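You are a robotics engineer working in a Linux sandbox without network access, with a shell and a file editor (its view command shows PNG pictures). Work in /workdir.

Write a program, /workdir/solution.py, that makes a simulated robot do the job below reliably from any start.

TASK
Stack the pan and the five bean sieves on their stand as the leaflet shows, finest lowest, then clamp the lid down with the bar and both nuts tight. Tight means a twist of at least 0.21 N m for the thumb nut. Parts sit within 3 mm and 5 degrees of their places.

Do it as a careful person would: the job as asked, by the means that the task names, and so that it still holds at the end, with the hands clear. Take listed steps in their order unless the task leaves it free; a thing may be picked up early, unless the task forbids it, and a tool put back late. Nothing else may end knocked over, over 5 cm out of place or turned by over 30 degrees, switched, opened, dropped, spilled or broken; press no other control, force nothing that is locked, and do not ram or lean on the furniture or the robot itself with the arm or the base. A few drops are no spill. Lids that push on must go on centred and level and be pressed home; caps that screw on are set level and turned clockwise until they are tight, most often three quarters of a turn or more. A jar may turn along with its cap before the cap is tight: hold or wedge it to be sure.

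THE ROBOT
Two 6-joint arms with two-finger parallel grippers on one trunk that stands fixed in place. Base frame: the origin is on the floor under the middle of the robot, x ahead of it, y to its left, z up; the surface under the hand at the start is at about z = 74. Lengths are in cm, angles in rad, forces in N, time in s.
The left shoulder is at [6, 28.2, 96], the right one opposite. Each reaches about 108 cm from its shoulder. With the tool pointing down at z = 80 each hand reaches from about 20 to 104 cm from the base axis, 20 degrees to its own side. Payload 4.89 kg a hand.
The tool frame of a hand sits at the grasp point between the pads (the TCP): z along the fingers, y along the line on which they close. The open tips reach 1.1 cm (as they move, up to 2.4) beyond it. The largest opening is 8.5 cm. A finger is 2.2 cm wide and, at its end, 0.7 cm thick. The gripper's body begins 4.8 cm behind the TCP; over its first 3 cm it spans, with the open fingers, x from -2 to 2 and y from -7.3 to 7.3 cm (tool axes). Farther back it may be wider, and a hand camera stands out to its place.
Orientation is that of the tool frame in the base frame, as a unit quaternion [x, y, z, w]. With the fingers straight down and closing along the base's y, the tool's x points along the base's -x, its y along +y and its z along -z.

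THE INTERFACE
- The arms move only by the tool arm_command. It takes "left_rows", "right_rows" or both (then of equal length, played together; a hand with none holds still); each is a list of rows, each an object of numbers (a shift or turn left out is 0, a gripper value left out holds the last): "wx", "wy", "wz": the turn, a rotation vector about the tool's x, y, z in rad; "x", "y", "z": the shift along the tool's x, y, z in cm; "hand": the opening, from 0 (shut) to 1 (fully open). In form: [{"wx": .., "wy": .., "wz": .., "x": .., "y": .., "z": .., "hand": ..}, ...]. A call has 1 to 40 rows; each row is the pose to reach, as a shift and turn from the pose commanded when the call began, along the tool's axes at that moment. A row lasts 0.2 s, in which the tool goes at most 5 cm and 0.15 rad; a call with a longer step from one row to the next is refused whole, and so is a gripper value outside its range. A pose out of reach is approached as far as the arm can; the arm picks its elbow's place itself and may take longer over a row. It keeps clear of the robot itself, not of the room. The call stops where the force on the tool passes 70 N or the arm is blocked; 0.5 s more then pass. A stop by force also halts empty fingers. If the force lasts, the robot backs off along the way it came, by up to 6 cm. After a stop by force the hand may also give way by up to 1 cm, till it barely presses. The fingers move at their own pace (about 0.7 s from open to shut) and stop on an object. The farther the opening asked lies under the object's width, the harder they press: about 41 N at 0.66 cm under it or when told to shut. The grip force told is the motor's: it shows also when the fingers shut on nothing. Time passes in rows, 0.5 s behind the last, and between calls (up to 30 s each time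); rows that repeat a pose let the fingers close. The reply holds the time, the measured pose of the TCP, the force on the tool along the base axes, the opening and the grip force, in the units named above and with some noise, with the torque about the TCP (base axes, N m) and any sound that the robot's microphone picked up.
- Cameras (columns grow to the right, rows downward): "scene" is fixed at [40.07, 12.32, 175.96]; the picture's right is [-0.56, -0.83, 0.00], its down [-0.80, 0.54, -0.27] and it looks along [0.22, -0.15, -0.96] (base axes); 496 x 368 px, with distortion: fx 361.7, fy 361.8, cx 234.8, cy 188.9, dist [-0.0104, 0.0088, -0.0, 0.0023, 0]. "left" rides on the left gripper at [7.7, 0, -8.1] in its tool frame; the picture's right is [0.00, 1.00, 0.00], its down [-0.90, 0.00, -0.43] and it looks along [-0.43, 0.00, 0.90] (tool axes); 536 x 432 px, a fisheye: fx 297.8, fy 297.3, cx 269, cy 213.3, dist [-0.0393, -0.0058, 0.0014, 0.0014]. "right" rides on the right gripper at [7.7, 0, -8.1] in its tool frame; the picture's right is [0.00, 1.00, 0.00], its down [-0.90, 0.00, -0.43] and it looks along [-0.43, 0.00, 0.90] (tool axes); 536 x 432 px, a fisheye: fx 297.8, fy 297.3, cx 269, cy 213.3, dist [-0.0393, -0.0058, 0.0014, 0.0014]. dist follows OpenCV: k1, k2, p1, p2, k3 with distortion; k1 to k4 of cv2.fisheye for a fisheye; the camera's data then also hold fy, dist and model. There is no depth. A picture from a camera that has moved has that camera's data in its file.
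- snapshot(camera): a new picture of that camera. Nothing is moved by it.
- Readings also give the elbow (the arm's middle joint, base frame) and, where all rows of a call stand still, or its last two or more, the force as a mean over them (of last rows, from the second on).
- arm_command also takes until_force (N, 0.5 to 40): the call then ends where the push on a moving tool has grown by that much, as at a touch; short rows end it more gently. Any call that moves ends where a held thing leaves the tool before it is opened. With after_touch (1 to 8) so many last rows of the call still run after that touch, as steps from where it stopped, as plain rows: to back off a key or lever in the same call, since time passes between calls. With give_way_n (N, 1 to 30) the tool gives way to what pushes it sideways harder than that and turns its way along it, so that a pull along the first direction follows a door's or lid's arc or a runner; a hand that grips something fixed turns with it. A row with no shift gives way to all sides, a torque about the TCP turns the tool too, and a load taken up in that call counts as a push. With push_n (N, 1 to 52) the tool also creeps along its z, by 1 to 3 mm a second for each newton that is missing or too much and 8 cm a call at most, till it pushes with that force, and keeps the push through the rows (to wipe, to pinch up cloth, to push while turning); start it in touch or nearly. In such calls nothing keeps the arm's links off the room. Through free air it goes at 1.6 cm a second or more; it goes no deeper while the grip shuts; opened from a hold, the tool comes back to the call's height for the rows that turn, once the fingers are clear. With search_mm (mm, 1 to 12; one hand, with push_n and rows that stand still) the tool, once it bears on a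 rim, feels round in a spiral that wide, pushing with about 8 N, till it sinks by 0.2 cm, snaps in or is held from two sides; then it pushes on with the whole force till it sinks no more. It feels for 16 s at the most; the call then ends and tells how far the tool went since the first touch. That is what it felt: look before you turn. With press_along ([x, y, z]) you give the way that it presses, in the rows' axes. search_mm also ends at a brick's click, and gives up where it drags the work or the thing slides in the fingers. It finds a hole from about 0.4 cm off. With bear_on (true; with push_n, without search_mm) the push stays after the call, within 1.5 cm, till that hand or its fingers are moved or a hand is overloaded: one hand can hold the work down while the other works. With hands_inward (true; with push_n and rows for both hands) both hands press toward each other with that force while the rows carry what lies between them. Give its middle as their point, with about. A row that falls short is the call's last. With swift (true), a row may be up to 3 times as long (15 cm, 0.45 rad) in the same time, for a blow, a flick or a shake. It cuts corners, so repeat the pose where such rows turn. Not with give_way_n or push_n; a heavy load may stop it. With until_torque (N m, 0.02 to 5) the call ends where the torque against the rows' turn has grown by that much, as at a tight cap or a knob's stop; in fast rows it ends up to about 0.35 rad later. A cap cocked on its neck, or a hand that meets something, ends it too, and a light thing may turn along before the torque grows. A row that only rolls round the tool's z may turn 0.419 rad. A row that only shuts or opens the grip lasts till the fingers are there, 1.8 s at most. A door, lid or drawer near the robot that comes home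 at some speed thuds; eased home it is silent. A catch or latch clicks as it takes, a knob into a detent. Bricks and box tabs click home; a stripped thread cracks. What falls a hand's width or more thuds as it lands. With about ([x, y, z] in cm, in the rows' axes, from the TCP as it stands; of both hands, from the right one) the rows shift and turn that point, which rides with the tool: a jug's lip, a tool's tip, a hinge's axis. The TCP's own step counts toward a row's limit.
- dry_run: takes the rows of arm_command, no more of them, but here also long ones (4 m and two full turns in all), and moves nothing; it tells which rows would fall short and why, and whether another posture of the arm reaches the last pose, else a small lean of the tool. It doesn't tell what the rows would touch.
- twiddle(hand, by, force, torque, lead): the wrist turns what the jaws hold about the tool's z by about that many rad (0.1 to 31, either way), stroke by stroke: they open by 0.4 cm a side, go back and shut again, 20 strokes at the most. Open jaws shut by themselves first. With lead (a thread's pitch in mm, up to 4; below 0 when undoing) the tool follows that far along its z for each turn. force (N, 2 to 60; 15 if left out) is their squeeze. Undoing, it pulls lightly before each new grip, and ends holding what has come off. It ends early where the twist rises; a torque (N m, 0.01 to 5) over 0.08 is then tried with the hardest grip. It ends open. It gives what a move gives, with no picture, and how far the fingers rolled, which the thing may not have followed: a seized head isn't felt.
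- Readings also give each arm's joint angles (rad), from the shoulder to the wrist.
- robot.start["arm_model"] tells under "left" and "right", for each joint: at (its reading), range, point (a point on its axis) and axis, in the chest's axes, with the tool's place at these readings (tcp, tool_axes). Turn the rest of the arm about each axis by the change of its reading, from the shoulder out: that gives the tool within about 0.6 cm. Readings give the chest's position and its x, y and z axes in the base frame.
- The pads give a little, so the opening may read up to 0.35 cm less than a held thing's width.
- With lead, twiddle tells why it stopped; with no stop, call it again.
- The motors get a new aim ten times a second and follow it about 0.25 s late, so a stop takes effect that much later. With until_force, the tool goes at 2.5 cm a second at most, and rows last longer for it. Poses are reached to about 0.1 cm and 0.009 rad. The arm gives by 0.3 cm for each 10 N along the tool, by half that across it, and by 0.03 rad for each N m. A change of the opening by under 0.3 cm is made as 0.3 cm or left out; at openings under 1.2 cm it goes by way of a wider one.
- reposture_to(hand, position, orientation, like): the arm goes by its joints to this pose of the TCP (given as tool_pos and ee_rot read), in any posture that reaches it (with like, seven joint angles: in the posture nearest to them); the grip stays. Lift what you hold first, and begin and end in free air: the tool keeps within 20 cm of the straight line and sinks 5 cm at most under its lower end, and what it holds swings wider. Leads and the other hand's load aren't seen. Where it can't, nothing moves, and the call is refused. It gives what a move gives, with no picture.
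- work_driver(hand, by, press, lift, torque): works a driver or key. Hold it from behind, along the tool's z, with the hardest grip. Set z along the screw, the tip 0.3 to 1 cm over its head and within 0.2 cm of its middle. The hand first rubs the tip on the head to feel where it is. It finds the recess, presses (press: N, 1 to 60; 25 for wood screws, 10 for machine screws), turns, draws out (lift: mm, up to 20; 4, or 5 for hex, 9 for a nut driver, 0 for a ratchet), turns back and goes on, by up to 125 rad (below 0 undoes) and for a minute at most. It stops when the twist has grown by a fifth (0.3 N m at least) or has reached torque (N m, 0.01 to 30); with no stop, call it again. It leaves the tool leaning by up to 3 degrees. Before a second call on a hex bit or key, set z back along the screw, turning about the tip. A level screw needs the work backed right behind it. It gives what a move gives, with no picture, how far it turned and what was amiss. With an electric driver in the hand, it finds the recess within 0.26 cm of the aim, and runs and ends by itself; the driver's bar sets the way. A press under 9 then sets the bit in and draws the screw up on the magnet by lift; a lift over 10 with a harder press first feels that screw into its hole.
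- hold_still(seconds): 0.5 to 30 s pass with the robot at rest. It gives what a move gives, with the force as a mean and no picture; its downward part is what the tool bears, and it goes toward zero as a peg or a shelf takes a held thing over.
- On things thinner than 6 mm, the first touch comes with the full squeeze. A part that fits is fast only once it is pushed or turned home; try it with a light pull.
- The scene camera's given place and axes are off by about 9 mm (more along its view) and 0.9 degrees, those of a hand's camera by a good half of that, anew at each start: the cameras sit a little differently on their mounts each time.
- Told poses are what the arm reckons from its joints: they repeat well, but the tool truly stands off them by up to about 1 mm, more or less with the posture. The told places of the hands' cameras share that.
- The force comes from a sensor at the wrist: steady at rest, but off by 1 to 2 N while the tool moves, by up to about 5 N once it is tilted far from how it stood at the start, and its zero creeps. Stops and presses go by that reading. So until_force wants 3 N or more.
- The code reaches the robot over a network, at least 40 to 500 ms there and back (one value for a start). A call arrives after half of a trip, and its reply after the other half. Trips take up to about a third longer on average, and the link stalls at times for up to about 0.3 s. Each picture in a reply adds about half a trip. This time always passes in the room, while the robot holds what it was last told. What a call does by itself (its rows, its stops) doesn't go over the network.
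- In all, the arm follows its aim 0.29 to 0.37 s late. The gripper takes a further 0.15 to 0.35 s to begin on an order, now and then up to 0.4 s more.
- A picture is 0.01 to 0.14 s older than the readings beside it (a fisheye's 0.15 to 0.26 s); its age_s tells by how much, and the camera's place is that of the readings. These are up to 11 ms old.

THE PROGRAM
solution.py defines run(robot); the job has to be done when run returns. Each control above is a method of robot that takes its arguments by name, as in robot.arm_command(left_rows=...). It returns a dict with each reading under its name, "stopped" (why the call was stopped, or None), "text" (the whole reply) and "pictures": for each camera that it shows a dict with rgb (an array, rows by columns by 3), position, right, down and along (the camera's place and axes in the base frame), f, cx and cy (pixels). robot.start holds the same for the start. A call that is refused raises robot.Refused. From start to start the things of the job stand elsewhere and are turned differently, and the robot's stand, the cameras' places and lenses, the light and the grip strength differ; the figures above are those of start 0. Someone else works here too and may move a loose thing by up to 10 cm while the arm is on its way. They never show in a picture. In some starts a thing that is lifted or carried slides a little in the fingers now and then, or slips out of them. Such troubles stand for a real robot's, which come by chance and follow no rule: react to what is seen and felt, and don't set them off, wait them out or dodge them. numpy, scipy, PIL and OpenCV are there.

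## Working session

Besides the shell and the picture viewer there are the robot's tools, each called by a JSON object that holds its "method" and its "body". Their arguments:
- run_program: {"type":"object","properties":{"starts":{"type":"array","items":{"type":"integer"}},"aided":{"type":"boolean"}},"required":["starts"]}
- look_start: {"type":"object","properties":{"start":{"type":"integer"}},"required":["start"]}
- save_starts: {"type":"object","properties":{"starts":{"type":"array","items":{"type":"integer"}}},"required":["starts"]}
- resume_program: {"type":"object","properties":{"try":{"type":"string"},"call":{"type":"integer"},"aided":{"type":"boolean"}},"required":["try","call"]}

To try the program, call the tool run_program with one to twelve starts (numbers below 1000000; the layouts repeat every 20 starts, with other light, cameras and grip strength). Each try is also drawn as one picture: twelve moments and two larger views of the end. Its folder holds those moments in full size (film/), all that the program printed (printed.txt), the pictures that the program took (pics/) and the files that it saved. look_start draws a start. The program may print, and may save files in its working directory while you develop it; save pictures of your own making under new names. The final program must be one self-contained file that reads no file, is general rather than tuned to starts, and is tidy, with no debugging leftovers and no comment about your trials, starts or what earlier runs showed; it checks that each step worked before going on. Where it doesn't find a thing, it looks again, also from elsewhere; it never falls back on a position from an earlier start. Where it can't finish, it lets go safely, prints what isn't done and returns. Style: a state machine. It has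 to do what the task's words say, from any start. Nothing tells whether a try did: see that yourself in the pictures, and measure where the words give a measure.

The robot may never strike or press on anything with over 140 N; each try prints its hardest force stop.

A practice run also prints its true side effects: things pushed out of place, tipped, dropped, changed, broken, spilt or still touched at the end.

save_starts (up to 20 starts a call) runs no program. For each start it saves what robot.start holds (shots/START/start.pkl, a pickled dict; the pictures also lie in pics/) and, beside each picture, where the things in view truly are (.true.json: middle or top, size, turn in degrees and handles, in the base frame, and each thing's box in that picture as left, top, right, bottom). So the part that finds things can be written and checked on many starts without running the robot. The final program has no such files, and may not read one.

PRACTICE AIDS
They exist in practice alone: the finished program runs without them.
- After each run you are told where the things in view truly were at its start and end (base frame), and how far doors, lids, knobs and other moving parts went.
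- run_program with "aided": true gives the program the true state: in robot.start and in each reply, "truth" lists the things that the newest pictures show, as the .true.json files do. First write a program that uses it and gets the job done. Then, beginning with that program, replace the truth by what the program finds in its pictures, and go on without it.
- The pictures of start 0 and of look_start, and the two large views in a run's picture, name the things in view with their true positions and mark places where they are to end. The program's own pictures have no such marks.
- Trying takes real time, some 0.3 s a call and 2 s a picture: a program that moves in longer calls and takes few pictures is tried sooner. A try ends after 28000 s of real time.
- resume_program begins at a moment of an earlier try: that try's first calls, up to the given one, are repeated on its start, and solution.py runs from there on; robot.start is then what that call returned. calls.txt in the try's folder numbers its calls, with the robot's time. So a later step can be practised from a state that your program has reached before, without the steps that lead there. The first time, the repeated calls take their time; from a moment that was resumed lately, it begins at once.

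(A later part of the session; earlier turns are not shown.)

```bash
cd /workdir; grep -v torque runs/008_start0/printed.txt | cut -c1-200 | sed 's/stopped in row.*hand): //' | head -230
```

```text
== survey pan right t 0.0 call 0
      find stand 0.64 (69.22 -9.15 74.00 t 0.0 0.0 y 85.7)
      find stand 0.85 (69.31 -8.87 74.00 t 0.0 0.0 y 86.1)
      find blue 0.58 (71.47 18.37 74.00 t 0.0 0.0 y 0.0)
      find green 0.70 (67.41 -46.29 74.00 t 0.0 0.0 y 0.0)
      find yellow 0.78 (86.10 21.27 74.00 t 0.0 0.0 y 0.0)
      find orange 0.69 (83.96 1.79 74.00 t 0.0 0.0 y 0.0)
      find red 0.69 (55.06 15.12 74.00 t 0.0 0.0 y 0.0)
      find bar 0.80 (57.79 -13.46 74.00 t 0.0 0.0 y 90.6)
      mount left [ 0.4412 -0.4784  0.4563 -0.0045 -0.0075 -0.0021] ['stand', 'blue', 'green', 'yellow', 'orange', 'red', 'bar'] (69.04 -8.89 74.00 t 0.0 0.0 y 85.9)
      find stand 0.71 (68.84 -8.60 74.00 t 0.0 0.0 y 85.9)
      find blue 0.40 None
      find blue 0.56 (71.78 19.38 74.00 t 0.0 0.0 y 0.0)
      find green 0.40 None
      find green 0.40 None
      find green 0.77 (68.21 -46.66 74.00 t 0.0 0.0 y 0.0)
      find yellow 0.94 (85.79 22.13 74.00 t 0.0 0.0 y 0.0)
      find orange 0.95 (83.56 2.28 74.00 t 0.0 0.0 y 0.0)
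      find red 0.94 (54.34 15.74 74.00 t 0.0 0.0 y 0.0)
      find bar 0.95 (57.28 -13.25 74.00 t 0.0 0.0 y 90.9)
      mount right [ 0.0619 -0.0923  0.6311  0.0149 -0.0076  0.0038] ['stand', 'blue', 'green', 'yellow', 'orange', 'red', 'bar'] (69.11 -9.08 74.00 t 0.0 0.0 y 85.9)
      find lid 0.80 (83.64 -14.60 74.00 t 0.0 0.0 y 0.0)
      find first nut 0.64 (53.36 0.76 74.00 t 0.0 0.0 y 0.0)
      find second nut 0.61 (41.58 -21.68 74.00 t 0.0 0.0 y 0.0)
      find pan 0.52 (68.52 -28.67 74.00 t 0.0 0.0 y 0.0)
== approach pan right t 56.5 call 36
      find pan 0.71 (68.56 -28.62 74.00 t 0.0 0.0 y 0.0)
      grasp right (64.08 -26.03 78.00 t 0.0 0.0 y -120.0) moved 0.07 gap 3.55
== take pan right t 68.1 call 39
      grip 0.45 [-0.07 -0.28  0.34] (64.16 -26.07 78.00 t 0.1 -0.1 y -120.0)
      in hand pan (0.00 -5.16 4.00 t -0.0 -0.1 y -120.0) 0.78 | loose (0.04 -5.14 3.96 t -0.5 -0.0 y -120.0) 0.80 
      in hand pan (-0.01 -5.20 3.99 t -0.1 -0.0 y -120.0) 0.83 | loose (0.03 -5.16 3.91 t -0.4 -0.1 y -120.0) 0.87 
== sight pan right t 81.5 call 48
      in hand pan (0.02 -5.15 3.99 t -0.1 -0.0 y -120.0) 0.80 | loose (0.05 -5.10 3.92 t -0.4 -0.2 y -120.0) 0.83 
      stand (69.10 -9.06 74.00 t 0.0 0.0 y 85.9) 0.9090909090909091
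== lower pan right t 85.3 call 51
      in hand pan (0.04 -5.17 3.98 t -0.1 -0.0 y -120.0) 0.79 | loose (0.07 -5.13 3.93 t -0.4 -0.2 y -120.0) 0.79 
      stand (69.11 -8.99 74.00 t 0.0 0.0 y 85.7) 0.959731543624161
      over [ 0.01 -0.01  1.35] [-0.21 -0.04 -0.98]
   [57 t=95.0 arm_command stopped: the force on the tool changed by as much as was asked; the commanded pose now lies on the row's line, as far along as the tool got]
      touched True short 0.02 [0.05 0.01] [-0.1 -0.3  1.2]
== inspect pan right t 97.0 call 58
      stand (69.11 -9.06 74.00 t 0.0 0.0 y 85.9) 0.8717948717948718
      seated pan (0.01 -0.06 0.07 t -1.0 1.0 y 0.0) 0.7570093457943925
== approach pan right t 100.5 call 61
      find blue 0.86 (71.23 17.89 74.00 t 0.0 0.0 y 0.0)
      grasp left (66.75 15.30 78.00 t 0.0 0.0 y 120.0) moved 0.10 gap 3.32
== take blue left t 109.6 call 65
      grip 0.45 [-0.19 -1.11  1.34] (66.71 15.27 78.02 t -0.1 0.1 y 120.1)
      in hand blue (0.06 5.34 4.01 t 0.1 -0.1 y 120.1) 0.95 | loose (0.06 5.30 3.93 t 0.3 -0.1 y 120.1) 0.95 
      in hand blue (0.06 5.28 4.01 t 0.1 -0.1 y 120.1) 0.93 | loose (0.05 5.28 4.01 t 0.2 -0.1 y 120.1) 0.93 
== sight blue left t 122.9 call 74
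      in hand blue (0.10 5.25 4.01 t 0.1 -0.1 y 120.1) 0.94 | loose (0.09 5.23 3.97 t 0.4 0.0 y 120.1) 0.94 
      stand (69.07 -8.90 74.00 t 0.0 0.0 y 85.9) 0.896551724137931
      below pan (69.13 -8.93 76.00 t 0.0 0.0 y 85.9) 0.851063829787234 off [ 0.06 -0.03]
== lower blue left t 127.0 call 77
      in hand blue (0.05 5.24 4.01 t 0.1 -0.1 y 120.1) 0.90 | loose (0.05 5.20 3.94 t 0.4 0.1 y 120.1) 0.93 
      stand (69.09 -8.91 74.00 t 0.0 0.0 y 85.9) 0.9473684210526315
      below pan (69.12 -8.96 76.00 t 0.0 0.0 y 85.9) 0.7636363636363637 off [ 0.04 -0.05]
      over [-0.01 -0.04  1.42] [ 0.89 -0.53  0.15]
   [83 t=136.7 arm_command stopped: the force on the tool changed by as much as was asked; the commanded pose now lies on the row's line, as far along as the tool got]
      touched True short 0.00 [ 0.   -0.01] [ 0.7 -0.2  1.9]
== inspect blue left t 138.9 call 84
      stand (69.05 -8.88 74.00 t 0.0 0.0 y 85.9) 0.9190031152647975
      seated blue (0.03 0.01 -0.01 t 0.0 0.2 y -0.0) 0.8333333333333334
== approach blue left t 142.2 call 87
      find green 0.66 (67.26 -46.01 74.00 t 0.0 0.0 y 0.0)
      grasp right (65.92 -41.01 78.00 t 0.0 0.0 y -165.0) moved 0.06 gap 14.79
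== take green right t 151.0 call 91
      grip 0.39 [-0.42  0.    0.32] (65.97 -40.92 77.99 t 0.1 0.1 y -164.9)
      in hand green (-0.03 -5.22 3.98 t -0.1 0.1 y -164.9) 0.58 | loose (-0.03 -5.19 3.93 t 0.0 0.0 y -164.9) 0.67 
      in hand green (-0.06 -5.24 3.98 t -0.1 0.1 y -164.9) 0.69 | loose (-0.07 -5.24 3.97 t 0.0 0.2 y -164.9) 0.69 
== sight green right t 164.7 call 100
      in hand green (0.01 -5.14 3.98 t -0.1 0.1 y -164.9) 0.96 | loose (-0.00 -5.13 3.95 t 0.2 0.1 y -164.9) 0.95 
      stand (69.08 -9.04 74.00 t 0.0 0.0 y 85.8) 0.9151785714285714
      below blue (69.05 -8.95 78.80 t 0.0 0.0 y 85.8) 0.660377358490566 off [-0.03  0.09]
== lower green right t 169.7 call 103
      in hand green (0.02 -5.17 3.98 t -0.1 0.1 y -164.9) 0.95 | loose (0.00 -5.16 3.95 t 0.3 0.1 y -164.9) 0.95 
      stand (69.11 -9.03 74.00 t 0.0 0.0 y 85.8) 0.9411764705882353
      below blue (69.07 -8.96 78.80 t 0.0 0.0 y 85.8) 0.9019607843137255 off [-0.03  0.06]
      over [ 0.02 -0.01  1.42] [-0.3  -0.37 -0.47]
   [109 t=179.3 arm_command stopped: the force on the tool changed by as much as was asked; the commanded pose now lies on the row's line, as far along as the tool got]
      touched True short -0.00 [ 0.03 -0.01] [-0.3  0.1  0.5]
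== inspect green right t 181.3 call 110
      stand (69.10 -9.05 74.00 t 0.0 0.0 y 85.9) 0.9094202898550725
      seated green (0.04 0.03 0.04 t -0.1 0.2 y 0.0) 0.94
== approach green right t 184.4 call 113
      find yellow 0.90 (85.79 20.94 74.00 t 0.0 0.0 y 0.0)
      grasp left (81.31 18.35 78.00 t 0.0 0.0 y 120.0) moved 0.17 gap 9.09
== take yellow left t 193.8 call 117
      grip 0.45 [ 0.39 -0.75  1.84] (81.36 18.34 78.03 t -0.0 0.2 y 120.4)
      in hand yellow (0.04 5.25 4.03 t 0.1 0.0 y 120.4) 0.98 | loose (0.05 5.22 3.98 t 0.2 0.2 y 120.4) 0.99 
      in hand yellow (0.04 5.28 4.03 t 0.1 0.0 y 120.4) 0.96 | loose (0.05 5.25 3.98 t 0.2 0.0 y 120.4) 0.97 
== sight yellow left t 206.7 call 126
      in hand yellow (0.06 5.23 4.02 t 0.1 -0.0 y 120.4) 0.97 | loose (0.07 5.20 3.95 t 0.2 0.1 y 120.4) 0.99 
      stand (69.07 -8.89 74.00 t 0.0 0.0 y 85.9) 0.9363636363636364
      below green (69.06 -8.88 81.60 t 0.0 0.0 y 85.9) 0.900990099009901 off [-0.01  0.01]
== lower yellow left t 211.3 call 129
      in hand yellow (0.06 5.19 4.02 t 0.1 -0.0 y 120.4) 0.99 | loose (0.07 5.15 3.93 t 0.3 0.2 y 120.4) 1.00 
      stand (69.07 -8.91 74.00 t 0.0 0.0 y 85.9) 0.966824644549763
      below green (69.06 -8.91 81.60 t 0.0 0.0 y 85.9) 0.8627450980392157 off [-0.01 -0.01]
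      over [-0.04 -0.05  1.38] [ 0.01 -1.11  0.82]
   [135 t=220.7 arm_command stopped: the force on the tool changed by as much as was asked; the commanded pose now lies on the row's line, as far along as the tool got]
      touched True short 0.01 [0.   0.03] [ 0.6 -1.3  2.2]
== inspect yellow left t 222.6 call 136
      stand (69.06 -8.89 74.00 t 0.0 0.0 y 86.0) 0.9482071713147411
      seated yellow (0.06 0.02 0.03 t 0.3 -0.0 y 0.0) 0.9802631578947368
== approach yellow left t 225.8 call 139
      find orange 0.90 (83.55 1.64 74.00 t 0.0 0.0 y 0.0)
      grasp left (80.97 6.12 78.00 t 0.0 0.0 y -150.0) moved 0.24 gap 3.17
== take orange left t 232.8 call 142
      grip 0.45 [ 0.13 -1.63  2.21] (80.99 6.15 77.96 t -0.0 0.1 y -150.1)
      in hand orange (-0.07 -5.06 3.95 t -0.1 0.1 y -150.1) 0.99 | loose (-0.06 -5.02 3.89 t -0.0 0.1 y -150.1) 1.00 
      in hand orange (-0.09 -5.08 3.94 t -0.1 0.1 y -150.1) 1.00 | loose (-0.08 -5.05 3.91 t -0.0 -0.1 y -150.1) 1.00 
== sight orange left t 246.3 call 151
      in hand orange (-0.09 -5.05 3.94 t -0.1 0.1 y -150.1) 0.97 | loose (-0.10 -5.04 3.93 t 0.2 -0.1 y -150.1) 0.97 
      stand (69.06 -8.90 74.00 t 0.0 0.0 y 86.0) 0.7784615384615384
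      below yellow (69.02 -8.83 84.40 t 0.0 0.0 y 86.0) 0.9895833333333334 off [-0.03  0.07]
== lower orange left t 249.9 call 154
      in hand orange (-0.11 -5.05 3.94 t -0.1 0.1 y -150.1) 0.94 | loose (-0.11 -5.01 3.89 t 0.1 -0.1 y -150.1) 0.94 
      stand (69.13 -8.88 74.00 t 0.0 0.0 y 85.9) 0.8312236286919831
      below yellow (69.05 -8.77 84.40 t 0.0 0.0 y 85.9) 0.9629629629629629 off [-0.08  0.11]
      over [-0.   -0.01  1.42] [ 0.37 -0.25 -0.17]
   [160 t=259.2 arm_command stopped: the force on the tool changed by as much as was asked; the commanded pose now lies on the row's line, as far along as the tool got]
      touched True short 0.01 [ 0.01 -0.02] [ 1.  -0.2  2.4]
== inspect orange left t 261.2 call 161
      stand (69.07 -8.90 74.00 t 0.0 0.0 y 85.9) 0.8293413173652695
      seated orange (0.00 0.06 -0.02 t -0.0 0.2 y -0.0) 0.868421052631579
== approach orange left t 264.1 call 164
      find red 0.88 (54.99 14.72 74.00 t 0.0 0.0 y 0.0)
      grasp left (52.41 19.20 78.00 t 0.0 0.0 y -150.0) moved 0.16 gap 12.59
== take red left t 269.1 call 167
      grip 0.45 [ 0.41 -0.83  1.18] (52.46 19.22 78.01 t -0.1 -0.0 y -150.2)
      in hand red (-0.11 -5.03 4.00 t 0.1 0.0 y -150.2) 1.00 | loose (-0.11 -5.02 3.97 t 0.2 0.0 y -150.2) 0.99 
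      in hand red (-0.14 -5.05 4.01 t 0.1 0.0 y -150.2) 1.00 | loose (-0.15 -5.05 3.99 t 0.3 -0.1 y -150.2) 1.00 
== sight red left t 282.2 call 176
      in hand red (-0.13 -5.03 4.01 t 0.1 0.0 y -150.2) 0.96 | loose (-0.14 -5.01 3.99 t 0.3 -0.2 y -150.2) 0.95 
      stand (69.05 -8.89 74.00 t 0.0 0.0 y 86.0) 0.84375
      below orange (69.01 -8.89 87.20 t 0.0 0.0 y 86.0) 0.8571428571428571 off [-0.04  0.01]
== lower red left t 286.6 call 179
      in hand red (-0.15 -5.04 4.00 t 0.1 0.0 y -150.2) 0.94 | loose (-0.14 -5.01 3.95 t 0.3 -0.0 y -150.2) 0.93 
      stand (69.09 -8.89 74.00 t 0.0 0.0 y 85.8) 0.8185053380782918
      below orange (69.01 -8.85 87.20 t 0.0 0.0 y 85.8) 0.6 off [-0.08  0.03]
      over [-0.01 -0.03  1.4 ] [ 0.66 -1.12 -0.01]
   [185 t=295.8 arm_command stopped: the force on the tool changed by as much as was asked; the commanded pose now lies on the row's line, as far along as the tool got]
      touched True short 0.00 [0.02 0.02] [ 0.9 -0.8  1.3]
== inspect red left t 298.0 call 186
      stand (69.06 -8.90 74.00 t 0.0 0.0 y 85.9) 0.8545454545454545
      seated red (-0.03 -0.02 -0.03 t 0.1 0.5 y -0.0) 0.8226950354609929
== approach red left t 300.9 call 189
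      find lid 0.95 (83.58 -14.54 74.00 t 0.0 0.0 y 0.0)
      grasp right (83.58 -14.54 78.10 t 0.0 0.0 y -150.0) moved 0.08 gap 3.09
== take lid right t 310.5 call 193
      grip 1.79 [-0.16 -0.2   0.57] (83.50 -14.54 78.14 t 0.1 -0.2 y -150.0)
      in hand lid (-0.09 -0.05 4.13 t 0.1 -0.2 y -150.0) 0.89 | loose (-0.08 -0.06 4.03 t 0.2 -0.1 y -150.0) 0.95 
      in hand lid (-0.09 -0.03 4.12 t 0.1 -0.2 y -150.0) 0.89 | loose (-0.06 -0.04 4.02 t -0.2 -0.1 y -150.0) 0.95 
== sight lid right t 323.8 call 202
      in hand lid (-0.10 -0.04 4.12 t 0.1 -0.2 y -150.0) 0.84 | loose (-0.08 -0.06 4.03 t -0.0 -0.1 y -150.0) 0.89 
      stand (69.06 -9.04 74.00 t 0.0 0.0 y 85.9) 0.8699186991869918
      below red (69.04 -9.04 90.00 t 0.0 0.0 y 85.9) 1.0 off [-0.02 -0.  ]
== lower lid right t 327.2 call 205
      in hand lid (-0.05 -0.08 4.11 t 0.1 -0.2 y -150.0) 0.92 | loose (-0.05 -0.09 4.05 t 0.1 0.0 y -150.0) 0.95 
      stand (69.12 -9.10 74.00 t 0.0 0.0 y 85.9) 0.9099099099099099
      below red (69.09 -9.10 90.00 t 0.0 0.0 y 85.9) None off [-0.03  0.01]
      over [ 0.01 -0.04  1.39] [-0.19 -0.55 -0.57]
   [211 t=336.1 arm_command stopped: the force on the tool changed by as much as was asked; the commanded pose now lies on the row's line, as far along as the tool got]
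      touched True short 0.01 [-0.05  0.  ] [ 0.3 -0.4  0.9]
== inspect lid right t 338.1 call 212
      stand (69.11 -9.08 74.00 t 0.0 0.0 y 86.0) 0.8934426229508197
      seated lid (0.04 0.09 0.08 t -0.1 0.2 y 0.0) 0.8727272727272727
== approach lid right t 340.8 call 215
      find bar 0.95 (57.71 -13.51 74.00 t 0.0 0.0 y 90.5)
      grasp right (57.73 -15.51 76.65 t 0.0 0.0 y -89.5) moved 0.09 gap 0.50
== take bar right t 346.1 call 218
      grip 3.39 [-0.21 -0.21  0.78] (57.73 -15.52 76.71 t 0.2 0.0 y -89.5)
      in hand bar (-2.04 -0.02 2.70 t -0.0 -0.2 y 180.0) 0.97 | loose (-2.03 -0.02 2.64 t -0.1 -0.2 y 180.0) 0.96 
      in hand bar (-2.03 -0.01 2.69 t -0.0 -0.2 y 180.0) 1.00 | loose (-2.02 -0.02 2.65 t -0.1 -0.1 y 180.0) 0.99 
== sight bar right t 359.2 call 227
      in hand bar (-2.05 -0.03 2.69 t -0.0 -0.2 y 180.0) 0.98 | loose (-2.05 -0.03 2.68 t 0.1 0.0 y 180.0) 0.98 
      stand (69.06 -9.05 74.00 t 0.0 0.0 y 85.9) None
      rod -7.6 (68.42 -16.50 96.30 t 0.0 0.0 y 86.0) 0.3548387096774194 off [-0.15  0.15]
      rod 7.6 (69.64 -1.50 96.30 t 0.0 0.0 y 86.0) None off [0. 0.]
== lower bar right t 362.2 call 230
      in hand bar (-2.07 0.00 2.68 t -0.1 -0.2 y -180.0) 0.97 | loose (-2.07 -0.00 2.64 t -0.1 0.0 y -180.0) 0.96 
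      stand (69.09 -9.01 74.00 t 0.0 0.0 y 85.8) None
      rod -7.6 (68.57 -16.66 96.30 t 0.0 0.0 y 86.0) None off [0. 0.]
      rod 7.6 (69.64 -1.50 96.30 t 0.0 0.0 y 86.0) None off [0. 0.]
      over [0.03 0.04 2.9 ] [-0.04 -0.52 -1.31]
   [236 t=372.4 arm_command stopped: the force on the tool changed by as much as was asked; the commanded pose now lies on the row's line, as far along as the tool got]
      touched True short 0.09 [-0.    0.07] [0.1 0.7 0.9]
== inspect bar right t 374.4 call 237
      stand (69.06 -9.06 74.00 t 0.0 0.0 y 85.9) None
      seated bar (-0.01 0.05 -0.02 t -0.3 0.1 y 0.2) 0.9119496855345912
== approach bar right t 377.1 call 240
      find first nut 0.88 (53.37 0.78 74.00 t 0.0 0.0 y 0.0)
      grasp right (53.37 0.78 76.80 t 0.0 0.0 y -165.0) moved 0.03 gap 6.98
== take first nut right t 382.8 call 243
      grip 2.88 [-0.03 -0.57  0.15] (53.34 0.82 76.82 t -0.0 0.1 y -164.7)
      in hand first nut (-0.10 -0.06 2.82 t -0.0 0.1 y -164.7) 0.95 | loose (-0.09 -0.07 2.80 t 0.4 0.3 y -164.7) 0.97 
      in hand first nut (-0.12 -0.05 2.82 t -0.0 0.1 y -164.7) 0.87 | loose (-0.12 -0.06 2.81 t 0.4 0.6 y -164.7) 0.89 
== sight first nut right t 395.6 call 252
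      in hand first nut (-0.11 -0.05 2.82 t -0.0 0.1 y -164.7) 0.94 | loose (-0.11 -0.06 2.82 t 0.4 0.5 y -164.7) 0.92 
      stand (69.09 -9.07 74.00 t 0.0 0.0 y 86.0) 0.8896551724137931
      rod -7.6 (68.50 -16.64 96.30 t 0.0 0.0 y 86.0) 0.9032258064516129 off [-0.07  0.01]
== lower first nut right t 399.8 call 255
      in hand first nut (-0.12 -0.06 2.82 t -0.0 0.1 y -164.7) 0.90 | loose (-0.12 -0.07 2.82 t 0.2 0.6 y -164.7) 0.87 
      stand (69.13 -9.09 74.00 t 0.0 0.0 y 85.9) 0.8229166666666666
      rod -7.6 (68.52 -16.66 96.30 t 0.0 0.0 y 85.9) 0.9354838709677419 off [-0.07  0.01]
      over [0.03 0.04 0.96] [ 0.02 -0.54 -0.25]
   [261 t=407.9 arm_command stopped: the force on the tool changed by as much as was asked; the commanded pose now lies on the row's line, as far along as the tool got]
      touched True short 0.12 [0.09 0.01] [ 1.   0.  -1.1]
== start_thread first nut right t 407.9 call 261
      pull -1.46 [-0.07 -0.18 -0.85] [ 0.11 -0.11  0.48] 98.79 0.01
      pull 3.36 [-0.39 -0.22 -0.59] [-0.02  0.01  0.26] 98.83 0.0
      pull 4.76 [-0.32 -0.19 -5.08] [0. 0. 0.] 98.79 -0.01
== run_down first nut right t 451.6 call 279
      stroke 5.60 [ 68.48 -16.59  95.88] [-0.2 -0.1  0.4] 0.03 2.91 None
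      stroke 5.61 [ 68.48 -16.59  95.77] [ 0.  -0.5  0.2] 0.02 2.97 None
      stroke 5.60 [ 68.48 -16.59  95.66] [-0.3 -0.3  0.5] 0.05 3.0 None
      stroke 5.60 [ 68.48 -16.59  95.54] [ 0.4 -0.2  0.3] 0.02 2.91 None
      stroke 5.59 [ 68.48 -16.59  95.43] [0.3 0.1 0.5] 0.03 2.97 None
      stroke 5.59 [ 68.48 -16.59  95.32] [-0.1 -0.2  0.2] 0.03 3.0 None
== approach first nut right t 527.5 call 299
      find second nut 0.87 (41.61 -21.69 74.00 t 0.0 0.0 y 0.0)
      grasp right (41.61 -21.69 76.80 t 0.0 0.0 y -165.0) moved 0.03 gap 16.88
== take second nut right t 536.6 call 303
      grip 2.91 [-0.14 -0.28  0.45] (41.60 -21.68 76.82 t 0.0 -0.1 y -164.9)
      in hand second nut (-0.08 -0.06 2.82 t 0.0 -0.1 y -164.9) 0.95 | loose (-0.09 -0.07 2.82 t 0.6 0.3 y -164.9) 0.95 
      in hand second nut (-0.06 -0.06 2.82 t 0.0 -0.1 y -164.9) 0.88 | loose (-0.07 -0.06 2.82 t 0.5 0.0 y -164.9) 0.92 
== sight second nut right t 549.9 call 312
```

View /workdir/runs/008_start0/film.png

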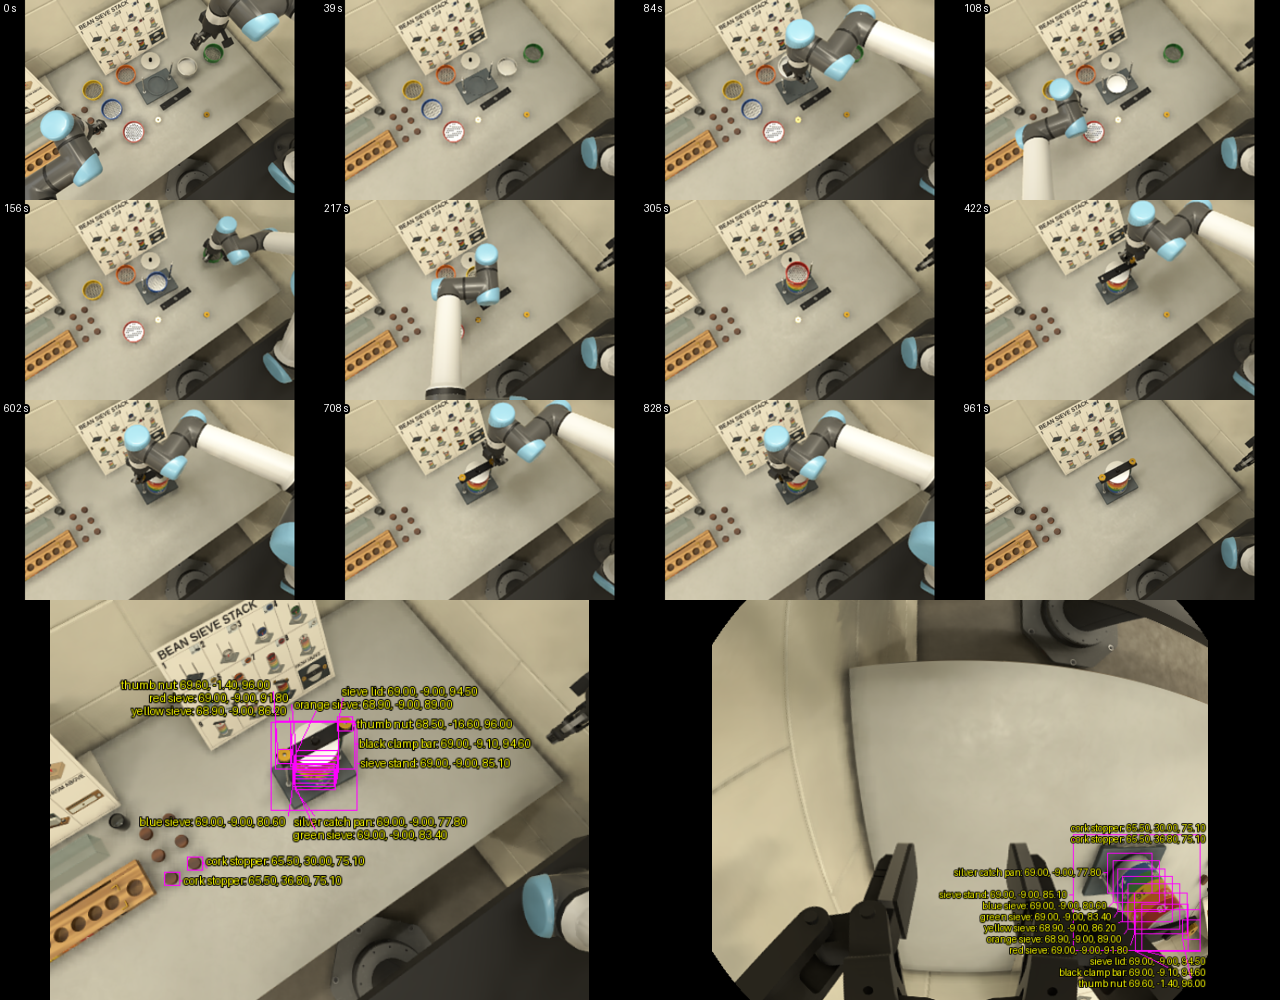

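```bash
cd /workdir && for s in 0 3; do echo "#### $s"; sed -n '/== lower first nut/,$p' runs/008_start$s/printed.txt | sed 's/stopped in row.*hand): //; s/; the commanded.*//' | grep -v "in hand\|  stand" | awk '/^ *torque/{printf "%s:%s(%.1f) ", $2,$3,$(NF); next}{print}' | cut -c1-700; done
```

```text
#### 0
== lower first nut right t 399.8 call 255
      rod -7.6 (68.52 -16.66 96.30 t 0.0 0.0 y 85.9) 0.9354838709677419 off [-0.07  0.01]
      over [0.03 0.04 0.96] [ 0.02 -0.54 -0.25]
   [261 t=407.9 arm_command stopped: the force on the tool changed by as much as was asked
      touched True short 0.12 [0.09 0.01] [ 1.   0.  -1.1]
== start_thread first nut right t 407.9 call 261
      pull -1.46 [-0.07 -0.18 -0.85] [ 0.11 -0.11  0.48] 98.79 0.01
      pull 3.36 [-0.39 -0.22 -0.59] [-0.02  0.01  0.26] 98.83 0.0
      pull 4.76 [-0.32 -0.19 -5.08] [0. 0. 0.] 98.79 -0.01
== run_down first nut right t 451.6 call 279
      stroke 5.60 [ 68.48 -16.59  95.88] [-0.2 -0.1  0.4] 0.03 2.91 None
      stroke 5.61 [ 68.48 -16.59  95.77] [ 0.  -0.5  0.2] 0.02 2.97 None
      stroke 5.60 [ 68.48 -16.59  95.66] [-0.3 -0.3  0.5] 0.05 3.0 None
      stroke 5.60 [ 68.48 -16.59  95.54] [ 0.4 -0.2  0.3] 0.02 2.91 None
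      stroke 5.59 [ 68.48 -16.59  95.43] [0.3 0.1 0.5] 0.03 2.97 None
      stroke 5.59 [ 68.48 -16.59  95.32] [-0.1 -0.2  0.2] 0.03 3.0 None
== approach first nut right t 527.5 call 299
      find second nut 0.87 (41.61 -21.69 74.00 t 0.0 0.0 y 0.0)
      grasp right (41.61 -21.69 76.80 t 0.0 0.0 y -165.0) moved 0.03 gap 16.88
== take second nut right t 536.6 call 303
      grip 2.91 [-0.14 -0.28  0.45] (41.60 -21.68 76.82 t 0.0 -0.1 y -164.9)
== sight second nut right t 549.9 call 312
      rod 7.6 (69.59 -1.48 96.30 t 0.0 0.0 y 85.9) 1.0 off [-0.09  0.03]
== lower second nut right t 554.8 call 315
      rod 7.6 (69.64 -1.45 96.30 t 0.0 0.0 y 85.9) 0.9032258064516129 off [-0.01  0.01]
      over [-0.03 -0.    0.99] [ 0.15 -0.3  -0.31]
   [321 t=563.1 arm_command stopped: the force on the tool changed by as much as was asked
      touched True short 0.09 [0.05 0.07] [2.4 2.3 1.3]
== start_thread second nut right t 563.1 call 321
      pull 3.19 [-2.17  1.48 -2.76] [0.01 0.   0.  ] 98.76 -0.01
      pull 4.82 [ 0.08 -0.25 -2.2 ] [0.   0.   0.01] 98.64 -0.03
      pull 4.75 [-0.1   0.02 -4.63] [0. 0. 0.] 98.54 -0.02
== run_down second nut right t 606.6 call 339
      stroke 5.61 [69.56 -1.43 95.63] [ 0.6 -0.4 -0.1] 0.04 2.91 None
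      stroke 5.60 [69.56 -1.43 95.52] [ 0.1 -0.3  0. ] 0.04 2.97 None
      stroke 5.59 [69.56 -1.43 95.41] [0.6 3.8 0.6] 0.03 3.0 None
      stroke 5.61 [69.56 -1.43 95.29] [0.9 2.2 0. ] 0.05 2.91 None
      stroke 5.60 [69.56 -1.43 95.18] [2.2 2.1 0.1] 0.04 2.97 None
   [357 t=678.2 arm_command stopped: the torque grew by the amount asked
      stroke 2.59 [69.56 -1.43 95.13] [-0.4  0.6  0.3] -0.05 3.0 the torque grew by the amount asked
== tighten second nut right t 681.7 call 359
   [363 t=692.9 arm_command stopped: the torque grew by the amount asked
      stroke 0.91 [ 68.48 -16.59  95.3 ] [-0.5 -0.5  0.6] -0.04 2.91 the torque grew by the amount asked
-1.847:0.05(98.1) -1.794:0.04(98.1) -1.749:0.05(98.1) -1.696:0.05(98.1) -1.646:0.06(98.1) -1.597:0.05(98.1) -1.545:0.05(98.1) -1.501:0.07(98.1) -1.449:0.07(98.1) -1.4:0.06(98.1) -1.347:0.06(98.1) -1.295:0.07(98.1) -1.248:0.06(98.1) -1.197:0.07(98.1) -1.147:0.07(98.1) -1.096:0.06(98.1) -1.047:0.03(98.1) -1.0:0.07(98.1) -0.949:0.13(98.1) -0.897:0.1(98.1) -0.846:0.04(98.1) -0.799:0.01(98.1) -0.749:0.05(98.1) -0.702:0.1(98.1) -0.649:0.09(98.1) -0.599:0.13(98.1) -0.553:0.05(98.1) -0.504:0.14(98.1) -0.454:0.07(98.1) -0.401:0.14(98.1)    [429 t=771.9 arm_command stopped: the torque grew by the amount asked
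      stroke 0.02 [69.56 -1.43 95.13] [ 0.1 -0.2  0.2] -0.16 2.88 the torque grew by the amount asked
-2.752:0.1(98.0) -2.697:0.0(98.0) -2.648:0.07(98.0) -2.599:0.1(98.0) -2.55:0.08(98.0) -2.501:0.11(98.0) -2.449:0.15(98.0) -2.4:0.18(98.0) -2.349:0.1(98.0) -2.3:0.14(98.0) -2.251:0.14(98.0) -2.203:0.14(98.0) -2.154:0.15(98.0) -2.105:0.17(98.0) -2.056:0.14(98.0) -2.007:0.14(98.0) -1.958:0.17(98.0) -1.904:0.15(98.0) -1.857:0.17(97.9) -1.808:0.19(97.9) -1.758:0.18(97.9) -1.705:0.22(97.9) -1.656:0.21(97.9) -1.609:0.23(97.9) -1.559:0.28(97.9) -1.506:0.21(97.9) -1.461:0.22(97.9) -1.405:0.28(97.9) -1.361:0.26(97.9) -1.307:0.29(97.9)    [495 t=848.9 arm_command stopped: the torque grew by the amount asked
      stroke 0.03 [ 68.48 -16.59  95.3 ] [0.4 0.8 0.4] -0.19 3.0 the torque grew by the amount asked
-2.733:0.05(98.1) -2.683:0.06(98.1) -2.63:-0.03(98.1) -2.58:-0.09(98.1) -2.529:0.06(98.1) -2.482:0.18(98.1) -2.435:0.17(98.1) -2.386:0.21(98.1) -2.337:0.19(98.1) -2.283:0.18(98.1) -2.236:0.21(98.1) -2.183:0.19(98.1) -2.138:0.3(98.1) -2.086:0.26(98.1) -2.035:0.23(98.0) -1.988:0.24(98.0) -1.934:0.27(98.0) -1.888:0.28(98.0) -1.836:0.25(98.0) -1.789:0.28(98.0) -1.74:0.29(98.0) -1.684:0.3(98.0) -1.639:0.25(98.0) -1.588:0.19(98.0) -1.536:0.1(98.0) -1.487:0.23(98.1) -1.433:0.22(98.1) -1.381:0.08(98.1) -1.332:-0.04(0.0) -1.278:-0.09(98.1)    [561 t=928.6 arm_command stopped: the torque grew by the amount asked
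      stroke 0.01 [69.56 -1.43 95.13] [0.  0.3 0.1] -0.11 2.97 the torque grew by the amount asked
-2.761:0.21(98.0) -2.712:0.14(98.0) -2.662:0.07(97.9) -2.613:0.21(97.9) -2.559:-0.01(97.9) -2.503:-0.07(97.9) -2.457:-0.06(97.9) -2.41:0.04(97.9) -2.363:0.38(97.9) == finish second nut right t 953.9 call 581
Done: pan, sieves and lid are stacked, and the bar is clamped with both nuts tight.
robot time 960.8 calls 584 real 2692 wall 18:41:49 cpu 20.5
#### 3
== lower first nut right t 456.7 call 266
      rod -7.6 (65.05 -14.04 96.30 t 0.0 0.0 y 91.7) 0.8709677419354839 off [0.01 0.04]
      over [-0.03 -0.    0.97] [ 0.68 -0.24 -0.77]
   [272 t=465.8 arm_command stopped: the force on the tool changed by as much as was asked
      touched True short 0.02 [0.1  0.07] [ 4.1  2.4 -3. ]
== start_thread first nut right t 465.8 call 272
      pull 0.4 [ 0.18 -5.98 -5.76] [0. 0. 0.] 98.71 -0.04
== run_down first nut right t 475.7 call 276
      stroke 5.59 [ 64.87 -14.22  95.78] [ 3.   2.8 -0.9] 0.03 2.95 None
      stroke 5.60 [ 64.87 -14.22  95.67] [6.1 4.5 0.1] 0.02 3.01 None
      stroke 5.59 [ 64.87 -14.22  95.56] [ 0.9  4.5 -0.4] 0.02 2.92 None
      stroke 5.60 [ 64.87 -14.22  95.45] [ 3.   3.  -0.5] 0.03 2.95 None
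      stroke 5.60 [ 64.87 -14.22  95.34] [ 3.6  2.2 -0.4] 0.03 3.01 None
== approach first nut right t 542.1 call 293
      find second nut 0.88 (64.68 -28.71 74.00 t 0.0 0.0 y 0.0)
      grasp right (64.68 -28.71 76.80 t 0.0 0.0 y 180.0) moved 0.08 gap 6.05
== take second nut right t 550.9 call 297
      grip 2.95 [ 0.95 -0.21 -0.26] (64.68 -28.68 76.75 t 0.2 0.1 y 179.9)
== sight second nut right t 565.1 call 306
      rod 7.6 (64.59 1.12 96.30 t 0.0 0.0 y 91.7) 0.9354838709677419 off [0. 0.]
== lower second nut right t 570.0 call 309
      rod 7.6 (64.57 1.11 96.30 t 0.0 0.0 y 91.6) 1.0 off [-0.    0.03]
      over [0.02 0.03 0.99] [ 0.91 -0.49 -0.65]
   [315 t=579.0 arm_command stopped: the force on the tool changed by as much as was asked
      touched True short 0.04 [0.07 0.06] [ 1.5 -0.5  0.6]
== start_thread second nut right t 579.0 call 315
      pull 2.35 [-2.56 -4.23 -3.3 ] [ 0.   -0.01  0.  ] 98.63 -0.01
== run_down second nut right t 589.0 call 319
      stroke 5.58 [64.45  1.02 95.77] [4.1 5.7 0.2] 0.02 2.92 None
      stroke 5.59 [64.45  1.02 95.66] [ 3.6  2.7 -0.2] 0.04 2.95 None
      stroke 5.59 [64.45  1.02 95.55] [3.  2.7 1.4] 0.02 3.01 None
      stroke 5.59 [64.45  1.02 95.44] [ 3.3  2.8 -0.4] 0.02 2.88 None
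      stroke 5.59 [64.45  1.02 95.33] [ 3.1  2.7 -0.4] 0.0 2.95 None
      stroke 5.59 [64.45  1.02 95.21] [ 0.3 -0.2 -0.3] 0.0 2.92 None
   [340 t=680.8 arm_command stopped: the torque grew by the amount asked
      stroke 3.06 [64.45  1.02 95.15] [ 1.1  1.3 -0.4] -0.05 2.95 the torque grew by the amount asked
== tighten second nut right t 684.7 call 342
   [347 t=703.2 arm_command stopped: the torque grew by the amount asked
      stroke 5.52 [ 64.87 -14.22  95.23] [ 2.3  0.5 -0.3] -0.04 2.88 the torque grew by the amount asked
2.763:0.03(98.1) 2.813:0.04(98.1) 2.862:0.03(98.1)    [360 t=732.1 arm_command stopped: the torque grew by the amount asked
      stroke 0.03 [64.45  1.02 95.15] [2.2 1.2 0.2] -0.11 3.01 the torque grew by the amount asked
-2.751:0.07(98.0) -2.698:0.07(98.0) -2.651:0.07(0.0) -2.602:0.09(0.0) -2.55:0.11(0.0) -2.505:0.12(0.0) -2.454:0.1(0.0) -2.403:0.12(0.0) -2.354:0.12(0.0) -2.3:0.13(0.0) -2.25:0.15(0.0) -2.206:0.15(98.0) -2.154:0.16(98.0) -2.107:0.16(98.0) -2.056:0.14(98.0) -2.007:0.16(98.0) -1.958:0.15(98.0) -1.902:0.17(98.0) -1.854:0.14(98.0) -1.805:0.14(98.0) -1.752:0.08(98.0) -1.702:0.09(98.0) -1.653:0.13(98.0) -1.602:0.18(98.0) -1.555:0.19(98.0) -1.506:0.21(98.0) -1.461:0.18(98.0) -1.412:0.23(98.0) -1.358:0.23(98.0) -1.311:0.23(98.0)    [426 t=816.0 arm_command stopped: the torque grew by the amount asked
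      stroke 0.06 [ 64.87 -14.22  95.23] [3.  0.8 0.4] -0.06 2.88 the torque grew by the amount asked
-2.737:0.06(98.1) -2.69:0.06(98.1) -2.639:0.03(98.1) -2.592:0.07(98.1) -2.541:0.06(98.1) -2.487:0.06(98.1) -2.438:0.08(98.1) -2.388:-0.02(98.1) -2.339:0.07(98.1) -2.288:0.07(98.1) -2.239:0.08(98.1) -2.189:0.07(98.1) -2.14:0.07(98.1) -2.089:0.08(98.1) -2.039:0.08(98.1) -1.991:0.08(98.1) -1.941:0.1(98.0) -1.892:0.09(98.0) -1.841:0.1(98.0) -1.791:0.11(98.0) -1.742:0.1(98.0) -1.691:0.13(98.0) -1.641:0.1(98.0) -1.59:0.12(98.0) -1.545:0.13(98.0) -1.496:0.12(98.0) -1.447:0.14(98.0) -1.398:0.13(98.0) -1.344:0.15(98.0) -1.295:0.15(98.0)    [492 t=899.3 arm_command stopped: the torque grew by the amount asked
      stroke -0.01 [64.45  1.02 95.15] [1.3 0.4 0.1] 0.07 2.95 the torque grew by the amount asked
-2.758:0.22(97.9) -2.71:0.11(0.0) -2.662:0.16(97.9) -2.602:0.08(97.9) -2.553:0.11(97.9) -2.501:0.07(97.9) -2.454:0.1(97.9) -2.4:-0.05(97.9) -2.36:0.23(97.9) -2.307:0.18(97.8) -2.264:0.33(97.8) -2.217:0.28(97.9) -2.162:0.25(97.9) -2.112:0.25(97.9) -2.066:0.23(0.0) -2.012:0.2(0.0) -1.96:0.23(97.9) -1.911:0.1(97.9) -1.861:0.1(97.9) -1.808:0.05(97.9) -1.752:-0.02(97.9) -1.712:0.15(97.9) -1.665:0.32(97.9) -1.618:0.29(98.0) -1.562:0.22(98.0) -1.517:0.21(98.0) -1.461:0.26(98.0) -1.414:0.19(98.0) -1.365:0.22(98.0) -1.312:0.18(98.0) == finish second nut right t 975.2 call 554
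Done: pan, sieves and lid are stacked, and the bar is clamped with both nuts tight.
robot time 980.9 calls 557 real 3070 wall 18:48:06 cpu 20.4
```

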